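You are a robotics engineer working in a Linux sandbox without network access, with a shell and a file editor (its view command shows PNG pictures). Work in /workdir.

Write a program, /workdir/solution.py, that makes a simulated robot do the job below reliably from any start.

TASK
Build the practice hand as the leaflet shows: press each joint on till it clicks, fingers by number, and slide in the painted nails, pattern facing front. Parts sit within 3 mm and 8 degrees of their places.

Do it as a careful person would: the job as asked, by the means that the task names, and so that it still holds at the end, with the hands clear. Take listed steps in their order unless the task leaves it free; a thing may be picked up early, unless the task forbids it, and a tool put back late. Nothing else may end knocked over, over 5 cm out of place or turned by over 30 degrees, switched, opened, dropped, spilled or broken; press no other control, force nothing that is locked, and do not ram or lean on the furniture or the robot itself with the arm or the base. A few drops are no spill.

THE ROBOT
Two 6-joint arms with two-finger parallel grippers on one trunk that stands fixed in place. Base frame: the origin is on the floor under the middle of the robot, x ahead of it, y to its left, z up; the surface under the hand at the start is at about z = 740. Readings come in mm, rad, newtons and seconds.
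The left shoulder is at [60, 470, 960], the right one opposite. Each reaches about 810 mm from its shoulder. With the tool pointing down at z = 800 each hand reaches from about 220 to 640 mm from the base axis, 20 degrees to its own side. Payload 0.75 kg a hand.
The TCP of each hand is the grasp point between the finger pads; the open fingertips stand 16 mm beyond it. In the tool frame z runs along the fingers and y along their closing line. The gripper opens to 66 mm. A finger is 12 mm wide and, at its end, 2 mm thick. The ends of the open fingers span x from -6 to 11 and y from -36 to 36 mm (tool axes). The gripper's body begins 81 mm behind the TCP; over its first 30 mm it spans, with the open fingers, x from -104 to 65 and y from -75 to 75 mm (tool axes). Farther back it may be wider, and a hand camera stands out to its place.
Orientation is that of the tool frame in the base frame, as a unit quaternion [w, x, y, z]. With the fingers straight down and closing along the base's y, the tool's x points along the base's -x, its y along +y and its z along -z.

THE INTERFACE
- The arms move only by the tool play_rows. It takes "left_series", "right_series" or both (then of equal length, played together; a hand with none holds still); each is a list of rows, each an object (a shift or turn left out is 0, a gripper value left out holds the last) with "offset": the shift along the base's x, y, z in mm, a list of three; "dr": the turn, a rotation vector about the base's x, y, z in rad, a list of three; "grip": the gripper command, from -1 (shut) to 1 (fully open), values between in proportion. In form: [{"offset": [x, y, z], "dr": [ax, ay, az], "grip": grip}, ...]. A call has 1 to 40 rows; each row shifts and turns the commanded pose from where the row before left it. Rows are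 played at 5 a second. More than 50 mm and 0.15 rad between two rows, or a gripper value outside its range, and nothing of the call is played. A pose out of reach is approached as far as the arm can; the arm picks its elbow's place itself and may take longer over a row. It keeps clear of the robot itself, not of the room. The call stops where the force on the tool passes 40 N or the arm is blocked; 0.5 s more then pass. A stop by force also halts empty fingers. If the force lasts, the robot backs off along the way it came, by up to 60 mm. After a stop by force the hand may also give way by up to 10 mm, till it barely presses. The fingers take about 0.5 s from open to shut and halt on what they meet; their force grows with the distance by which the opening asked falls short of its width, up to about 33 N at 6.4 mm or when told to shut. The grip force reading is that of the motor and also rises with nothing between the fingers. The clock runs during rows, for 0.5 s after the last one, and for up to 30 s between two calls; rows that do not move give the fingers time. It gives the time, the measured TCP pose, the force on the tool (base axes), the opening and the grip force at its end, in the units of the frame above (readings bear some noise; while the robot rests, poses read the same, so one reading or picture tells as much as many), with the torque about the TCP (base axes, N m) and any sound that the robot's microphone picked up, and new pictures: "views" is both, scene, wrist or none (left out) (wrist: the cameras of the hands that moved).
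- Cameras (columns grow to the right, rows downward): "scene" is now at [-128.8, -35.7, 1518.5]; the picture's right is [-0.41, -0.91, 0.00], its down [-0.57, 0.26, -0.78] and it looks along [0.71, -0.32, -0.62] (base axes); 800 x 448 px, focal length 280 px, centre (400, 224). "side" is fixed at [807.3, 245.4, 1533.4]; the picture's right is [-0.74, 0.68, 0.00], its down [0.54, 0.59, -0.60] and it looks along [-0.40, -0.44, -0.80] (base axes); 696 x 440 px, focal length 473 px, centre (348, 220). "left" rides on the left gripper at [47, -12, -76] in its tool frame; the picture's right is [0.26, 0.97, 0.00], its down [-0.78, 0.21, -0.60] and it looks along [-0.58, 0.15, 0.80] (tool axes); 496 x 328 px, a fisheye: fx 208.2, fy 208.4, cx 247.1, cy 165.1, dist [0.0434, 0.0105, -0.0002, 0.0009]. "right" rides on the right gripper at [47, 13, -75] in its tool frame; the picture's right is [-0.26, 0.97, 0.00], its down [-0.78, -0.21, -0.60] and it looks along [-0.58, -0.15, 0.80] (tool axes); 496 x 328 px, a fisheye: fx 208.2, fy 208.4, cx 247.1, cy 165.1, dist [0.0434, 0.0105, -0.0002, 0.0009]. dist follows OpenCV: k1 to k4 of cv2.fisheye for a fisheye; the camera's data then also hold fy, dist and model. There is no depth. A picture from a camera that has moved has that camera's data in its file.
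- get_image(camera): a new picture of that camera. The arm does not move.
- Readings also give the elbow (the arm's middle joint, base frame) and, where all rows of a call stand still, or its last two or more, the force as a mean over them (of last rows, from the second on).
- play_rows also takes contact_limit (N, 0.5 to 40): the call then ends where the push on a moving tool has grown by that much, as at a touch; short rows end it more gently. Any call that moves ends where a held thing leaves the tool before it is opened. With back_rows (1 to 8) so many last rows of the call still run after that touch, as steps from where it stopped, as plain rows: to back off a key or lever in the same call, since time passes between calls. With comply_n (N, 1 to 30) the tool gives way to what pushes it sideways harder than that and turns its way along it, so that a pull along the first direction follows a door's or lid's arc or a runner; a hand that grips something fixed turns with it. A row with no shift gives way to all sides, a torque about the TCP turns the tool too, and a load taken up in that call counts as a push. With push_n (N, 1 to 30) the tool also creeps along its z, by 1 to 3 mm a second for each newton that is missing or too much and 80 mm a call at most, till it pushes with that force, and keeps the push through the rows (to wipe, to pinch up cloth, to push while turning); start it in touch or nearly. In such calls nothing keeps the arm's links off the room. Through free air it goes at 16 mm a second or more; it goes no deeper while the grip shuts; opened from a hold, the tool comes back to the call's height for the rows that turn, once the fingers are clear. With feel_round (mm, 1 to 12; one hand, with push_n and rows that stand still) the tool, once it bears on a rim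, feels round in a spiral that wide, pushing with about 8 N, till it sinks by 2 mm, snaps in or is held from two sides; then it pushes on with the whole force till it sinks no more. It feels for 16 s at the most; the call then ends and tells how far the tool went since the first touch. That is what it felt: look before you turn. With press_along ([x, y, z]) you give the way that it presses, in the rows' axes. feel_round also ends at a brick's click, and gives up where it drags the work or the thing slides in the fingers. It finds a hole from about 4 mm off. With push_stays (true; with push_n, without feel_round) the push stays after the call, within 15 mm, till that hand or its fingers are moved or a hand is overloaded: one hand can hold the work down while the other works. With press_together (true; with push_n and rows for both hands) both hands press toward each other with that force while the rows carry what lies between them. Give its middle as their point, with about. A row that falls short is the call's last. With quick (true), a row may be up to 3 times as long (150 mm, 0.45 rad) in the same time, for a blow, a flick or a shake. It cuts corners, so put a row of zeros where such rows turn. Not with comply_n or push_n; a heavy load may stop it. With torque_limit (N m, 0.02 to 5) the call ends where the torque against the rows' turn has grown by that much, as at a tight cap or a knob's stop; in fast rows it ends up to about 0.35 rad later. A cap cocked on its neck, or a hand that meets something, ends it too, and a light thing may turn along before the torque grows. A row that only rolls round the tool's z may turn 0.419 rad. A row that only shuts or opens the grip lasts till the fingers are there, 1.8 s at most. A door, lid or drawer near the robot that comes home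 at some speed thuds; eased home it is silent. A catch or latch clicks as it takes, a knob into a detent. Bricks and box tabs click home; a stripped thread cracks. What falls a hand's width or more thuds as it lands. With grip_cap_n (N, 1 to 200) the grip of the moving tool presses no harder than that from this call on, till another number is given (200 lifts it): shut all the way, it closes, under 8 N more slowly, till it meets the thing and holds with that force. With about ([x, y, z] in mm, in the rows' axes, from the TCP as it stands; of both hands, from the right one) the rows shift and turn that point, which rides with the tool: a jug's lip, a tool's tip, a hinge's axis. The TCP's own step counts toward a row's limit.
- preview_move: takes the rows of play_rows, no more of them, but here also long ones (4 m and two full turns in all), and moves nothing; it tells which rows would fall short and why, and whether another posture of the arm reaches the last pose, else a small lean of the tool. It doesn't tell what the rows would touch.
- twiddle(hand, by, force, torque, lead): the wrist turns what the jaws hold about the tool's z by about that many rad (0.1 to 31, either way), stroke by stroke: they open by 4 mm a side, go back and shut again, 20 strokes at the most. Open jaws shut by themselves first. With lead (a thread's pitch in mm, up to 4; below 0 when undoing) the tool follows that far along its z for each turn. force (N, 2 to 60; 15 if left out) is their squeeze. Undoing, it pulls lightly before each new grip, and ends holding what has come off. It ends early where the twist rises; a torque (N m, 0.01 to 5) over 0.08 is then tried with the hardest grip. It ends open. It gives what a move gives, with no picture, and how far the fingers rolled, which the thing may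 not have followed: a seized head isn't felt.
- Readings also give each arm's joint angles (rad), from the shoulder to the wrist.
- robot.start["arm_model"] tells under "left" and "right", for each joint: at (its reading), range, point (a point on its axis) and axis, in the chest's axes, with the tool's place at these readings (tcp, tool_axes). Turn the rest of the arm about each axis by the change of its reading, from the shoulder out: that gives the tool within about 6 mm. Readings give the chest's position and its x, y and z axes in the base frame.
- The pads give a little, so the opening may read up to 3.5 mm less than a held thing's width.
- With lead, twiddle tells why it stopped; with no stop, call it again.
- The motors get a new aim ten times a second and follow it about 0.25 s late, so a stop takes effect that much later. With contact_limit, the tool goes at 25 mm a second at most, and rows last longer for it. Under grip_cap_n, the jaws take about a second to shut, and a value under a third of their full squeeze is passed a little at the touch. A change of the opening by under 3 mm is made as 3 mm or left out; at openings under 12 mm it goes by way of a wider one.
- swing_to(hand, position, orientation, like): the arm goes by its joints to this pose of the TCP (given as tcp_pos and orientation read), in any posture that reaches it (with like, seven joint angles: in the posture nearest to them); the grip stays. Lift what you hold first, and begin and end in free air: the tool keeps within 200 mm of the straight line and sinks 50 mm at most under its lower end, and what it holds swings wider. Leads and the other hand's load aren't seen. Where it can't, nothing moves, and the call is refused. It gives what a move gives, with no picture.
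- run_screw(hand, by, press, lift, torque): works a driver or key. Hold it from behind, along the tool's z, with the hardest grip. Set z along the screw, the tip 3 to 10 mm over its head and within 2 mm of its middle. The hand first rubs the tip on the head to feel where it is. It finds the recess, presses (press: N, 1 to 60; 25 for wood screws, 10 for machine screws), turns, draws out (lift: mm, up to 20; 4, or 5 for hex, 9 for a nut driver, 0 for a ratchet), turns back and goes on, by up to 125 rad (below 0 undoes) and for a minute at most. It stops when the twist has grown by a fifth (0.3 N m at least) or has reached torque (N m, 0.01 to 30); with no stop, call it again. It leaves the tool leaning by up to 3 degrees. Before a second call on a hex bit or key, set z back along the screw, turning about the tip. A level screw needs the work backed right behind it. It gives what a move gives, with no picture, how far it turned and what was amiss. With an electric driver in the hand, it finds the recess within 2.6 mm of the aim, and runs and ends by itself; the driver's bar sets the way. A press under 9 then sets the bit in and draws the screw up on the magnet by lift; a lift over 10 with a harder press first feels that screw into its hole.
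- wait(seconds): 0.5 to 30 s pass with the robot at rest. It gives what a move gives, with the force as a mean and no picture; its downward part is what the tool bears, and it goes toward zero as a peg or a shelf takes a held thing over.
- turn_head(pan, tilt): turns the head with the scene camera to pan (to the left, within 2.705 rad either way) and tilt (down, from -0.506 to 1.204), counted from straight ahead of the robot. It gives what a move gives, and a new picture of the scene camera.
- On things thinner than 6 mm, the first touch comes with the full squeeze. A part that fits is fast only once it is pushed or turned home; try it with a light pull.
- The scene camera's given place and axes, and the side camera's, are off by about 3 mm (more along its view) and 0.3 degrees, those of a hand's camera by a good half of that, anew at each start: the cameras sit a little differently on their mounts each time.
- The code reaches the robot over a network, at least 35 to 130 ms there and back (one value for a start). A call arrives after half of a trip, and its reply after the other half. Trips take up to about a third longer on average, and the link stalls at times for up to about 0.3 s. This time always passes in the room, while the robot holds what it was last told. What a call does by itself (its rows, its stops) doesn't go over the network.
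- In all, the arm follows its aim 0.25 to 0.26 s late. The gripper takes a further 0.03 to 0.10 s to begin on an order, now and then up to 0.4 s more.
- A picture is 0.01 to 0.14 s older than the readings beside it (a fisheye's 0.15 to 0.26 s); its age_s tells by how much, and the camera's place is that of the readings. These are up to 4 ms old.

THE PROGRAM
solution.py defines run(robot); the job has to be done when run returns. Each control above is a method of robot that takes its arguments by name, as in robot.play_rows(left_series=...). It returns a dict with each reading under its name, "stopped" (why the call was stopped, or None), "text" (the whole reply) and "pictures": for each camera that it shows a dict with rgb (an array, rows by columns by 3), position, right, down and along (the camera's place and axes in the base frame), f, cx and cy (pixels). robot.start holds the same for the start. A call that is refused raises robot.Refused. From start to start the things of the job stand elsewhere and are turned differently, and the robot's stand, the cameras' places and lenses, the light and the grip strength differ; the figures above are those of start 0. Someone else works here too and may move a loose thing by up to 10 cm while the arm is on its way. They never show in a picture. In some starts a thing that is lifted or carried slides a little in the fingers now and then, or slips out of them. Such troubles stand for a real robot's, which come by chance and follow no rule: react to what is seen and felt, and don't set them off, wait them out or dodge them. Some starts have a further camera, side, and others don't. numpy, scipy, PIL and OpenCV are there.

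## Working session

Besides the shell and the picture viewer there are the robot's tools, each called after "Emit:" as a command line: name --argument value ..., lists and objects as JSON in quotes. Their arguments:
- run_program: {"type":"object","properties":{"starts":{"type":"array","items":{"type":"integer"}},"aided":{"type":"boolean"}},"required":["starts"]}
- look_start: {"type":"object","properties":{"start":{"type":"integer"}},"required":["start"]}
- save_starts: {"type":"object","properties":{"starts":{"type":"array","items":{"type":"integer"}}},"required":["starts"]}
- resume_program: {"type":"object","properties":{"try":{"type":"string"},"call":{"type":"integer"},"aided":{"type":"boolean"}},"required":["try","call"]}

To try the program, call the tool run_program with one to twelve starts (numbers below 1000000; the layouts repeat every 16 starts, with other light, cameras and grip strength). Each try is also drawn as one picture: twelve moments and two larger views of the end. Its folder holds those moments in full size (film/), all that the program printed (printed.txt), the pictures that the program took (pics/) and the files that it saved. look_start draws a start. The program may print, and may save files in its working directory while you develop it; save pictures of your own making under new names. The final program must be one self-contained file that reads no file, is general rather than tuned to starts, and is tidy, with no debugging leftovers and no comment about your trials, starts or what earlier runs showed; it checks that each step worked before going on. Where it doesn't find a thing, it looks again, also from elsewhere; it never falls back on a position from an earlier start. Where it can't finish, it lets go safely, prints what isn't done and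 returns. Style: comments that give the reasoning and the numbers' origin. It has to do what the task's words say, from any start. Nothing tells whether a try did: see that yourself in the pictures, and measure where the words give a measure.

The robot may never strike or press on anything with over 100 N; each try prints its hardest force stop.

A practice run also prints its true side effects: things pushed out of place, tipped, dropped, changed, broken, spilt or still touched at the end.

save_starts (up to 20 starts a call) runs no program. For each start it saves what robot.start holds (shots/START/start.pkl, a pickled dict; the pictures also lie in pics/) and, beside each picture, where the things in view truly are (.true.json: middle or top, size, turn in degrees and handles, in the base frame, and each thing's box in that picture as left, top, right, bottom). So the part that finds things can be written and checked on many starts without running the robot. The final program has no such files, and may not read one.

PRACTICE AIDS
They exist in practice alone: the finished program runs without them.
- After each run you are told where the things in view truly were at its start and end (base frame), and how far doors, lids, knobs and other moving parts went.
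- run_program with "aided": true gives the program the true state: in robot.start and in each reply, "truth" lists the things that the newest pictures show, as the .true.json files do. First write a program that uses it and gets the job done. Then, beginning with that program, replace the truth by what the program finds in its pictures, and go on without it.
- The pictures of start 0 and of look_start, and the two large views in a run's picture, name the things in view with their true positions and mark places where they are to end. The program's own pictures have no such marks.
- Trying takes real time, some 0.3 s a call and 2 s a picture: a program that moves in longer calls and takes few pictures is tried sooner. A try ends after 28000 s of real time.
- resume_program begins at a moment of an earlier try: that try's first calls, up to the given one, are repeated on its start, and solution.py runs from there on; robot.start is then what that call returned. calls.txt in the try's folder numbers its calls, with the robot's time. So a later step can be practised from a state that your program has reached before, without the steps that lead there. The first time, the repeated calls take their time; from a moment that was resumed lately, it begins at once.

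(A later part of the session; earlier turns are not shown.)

Emit:
run_program --starts '[129]'

```text
start 129: the program ran to its end; ended at 307 s after 127 calls; force stops 0; side effects: none; picture: runs/084_start129/film.png
truly, at the start (base frame, mm): wrist cuff middle [487.0, 82.0, 759.0], turned 69.0 degrees; painted nail middle [605.0, -238.0, 769.0], turned -90.0 degrees; painted nail middle [605.0, -318.0, 769.0], turned -90.0 degrees; painted nail middle [605.0, -198.0, 769.0], turned -90.0 degrees; painted nail middle [605.0, -158.0, 769.0], turned -90.0 degrees; painted nail middle [605.0, -278.0, 769.0], turned -90.0 degrees; practice palm middle [588.0, 138.0, 795.0], turned -90.0 degrees; practice thumb middle [401.0, -277.0, 748.0], turned 45.0 degrees; practice fingertip middle [563.0, -163.0, 757.0], turned -52.0 degrees; practice finger middle [475.0, -158.0, 774.0], turned -90.0 degrees; practice fingertip middle [566.0, -203.0, 757.0], turned 164.0 degrees; practice finger middle [475.0, -318.0, 779.0], turned -90.0 degrees; practice fingertip middle [518.0, -160.0, 757.0], turned -142.0 degrees; practice finger middle [475.0, -198.0, 776.0], turned -90.0 degrees; practice fingertip middle [488.0, -409.0, 749.0], turned 53.0 degrees; practice finger middle [475.0, -238.0, 770.0], turned -90.0 degrees
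truly, at the end (base frame, mm): wrist cuff middle [543.0, -48.0, 777.0], turned -91.0 degrees; painted nail middle [605.0, -238.0, 769.0], turned -90.0 degrees; painted nail middle [605.0, -318.0, 769.0], turned -90.0 degrees; painted nail middle [605.0, -198.0, 769.0], turned -90.0 degrees; painted nail middle [605.0, -158.0, 769.0], turned -90.0 degrees; painted nail middle [605.0, -278.0, 769.0], turned -90.0 degrees; practice palm middle [588.0, 137.0, 795.0], turned -91.0 degrees; practice thumb middle [401.0, -277.0, 748.0], turned 45.0 degrees; practice fingertip middle [563.0, -163.0, 757.0], turned -52.0 degrees; practice finger middle [475.0, -158.0, 774.0], turned -90.0 degrees; practice fingertip middle [566.0, -203.0, 757.0], turned 164.0 degrees; practice finger middle [475.0, -318.0, 779.0], turned -90.0 degrees; practice fingertip middle [518.0, -160.0, 757.0], turned -142.0 degrees; practice finger middle [475.0, -198.0, 776.0], turned -90.0 degrees; practice fingertip middle [488.0, -409.0, 749.0], turned 53.0 degrees; practice finger middle [475.0, -238.0, 770.0], turned -90.0 degrees
Trouble: the cuff is not where it was
check ended by its time guard
nail 1 [ 607. -234.  769.] False
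nail 2 [ 607. -314.  769.] False
nail 3 [ 607. -194.  769.] False
nail 4 [ 607. -154.  769.] False
nail 5 [ 607. -274.  769.] False
palm [589. 128. 790.] False
tip [ 508. -273.  757.] True
tip [ 568. -199.  757.] True
tip [ 565. -159.  757.] True
tip [ 490. -404.  750.] True
tip [ 520. -156.  758.] True
finger 2 [ 477. -154.  770.] False
finger 3 [ 477. -314.  775.] False
finger 1 [ 400. -270.  749.] True
finger 4 [ 477. -194.  772.] False
finger 5 [ 477. -234.  765.] False
cuff [545. -44. 777.] False
missing []
```

```bash
cd /workdir && cp dev/final_6.py solution.py && python -c "import runpy; print(runpy.run_path('solution.py')['run'])"; grep -n -E "open\(|pickle|DEV|note\(|/workdir|truth" solution.py; diff dev/final_4.py solution.py | grep -c '^>'
```

```text
<function run at 0x7fc4bd8104a0>
17
```

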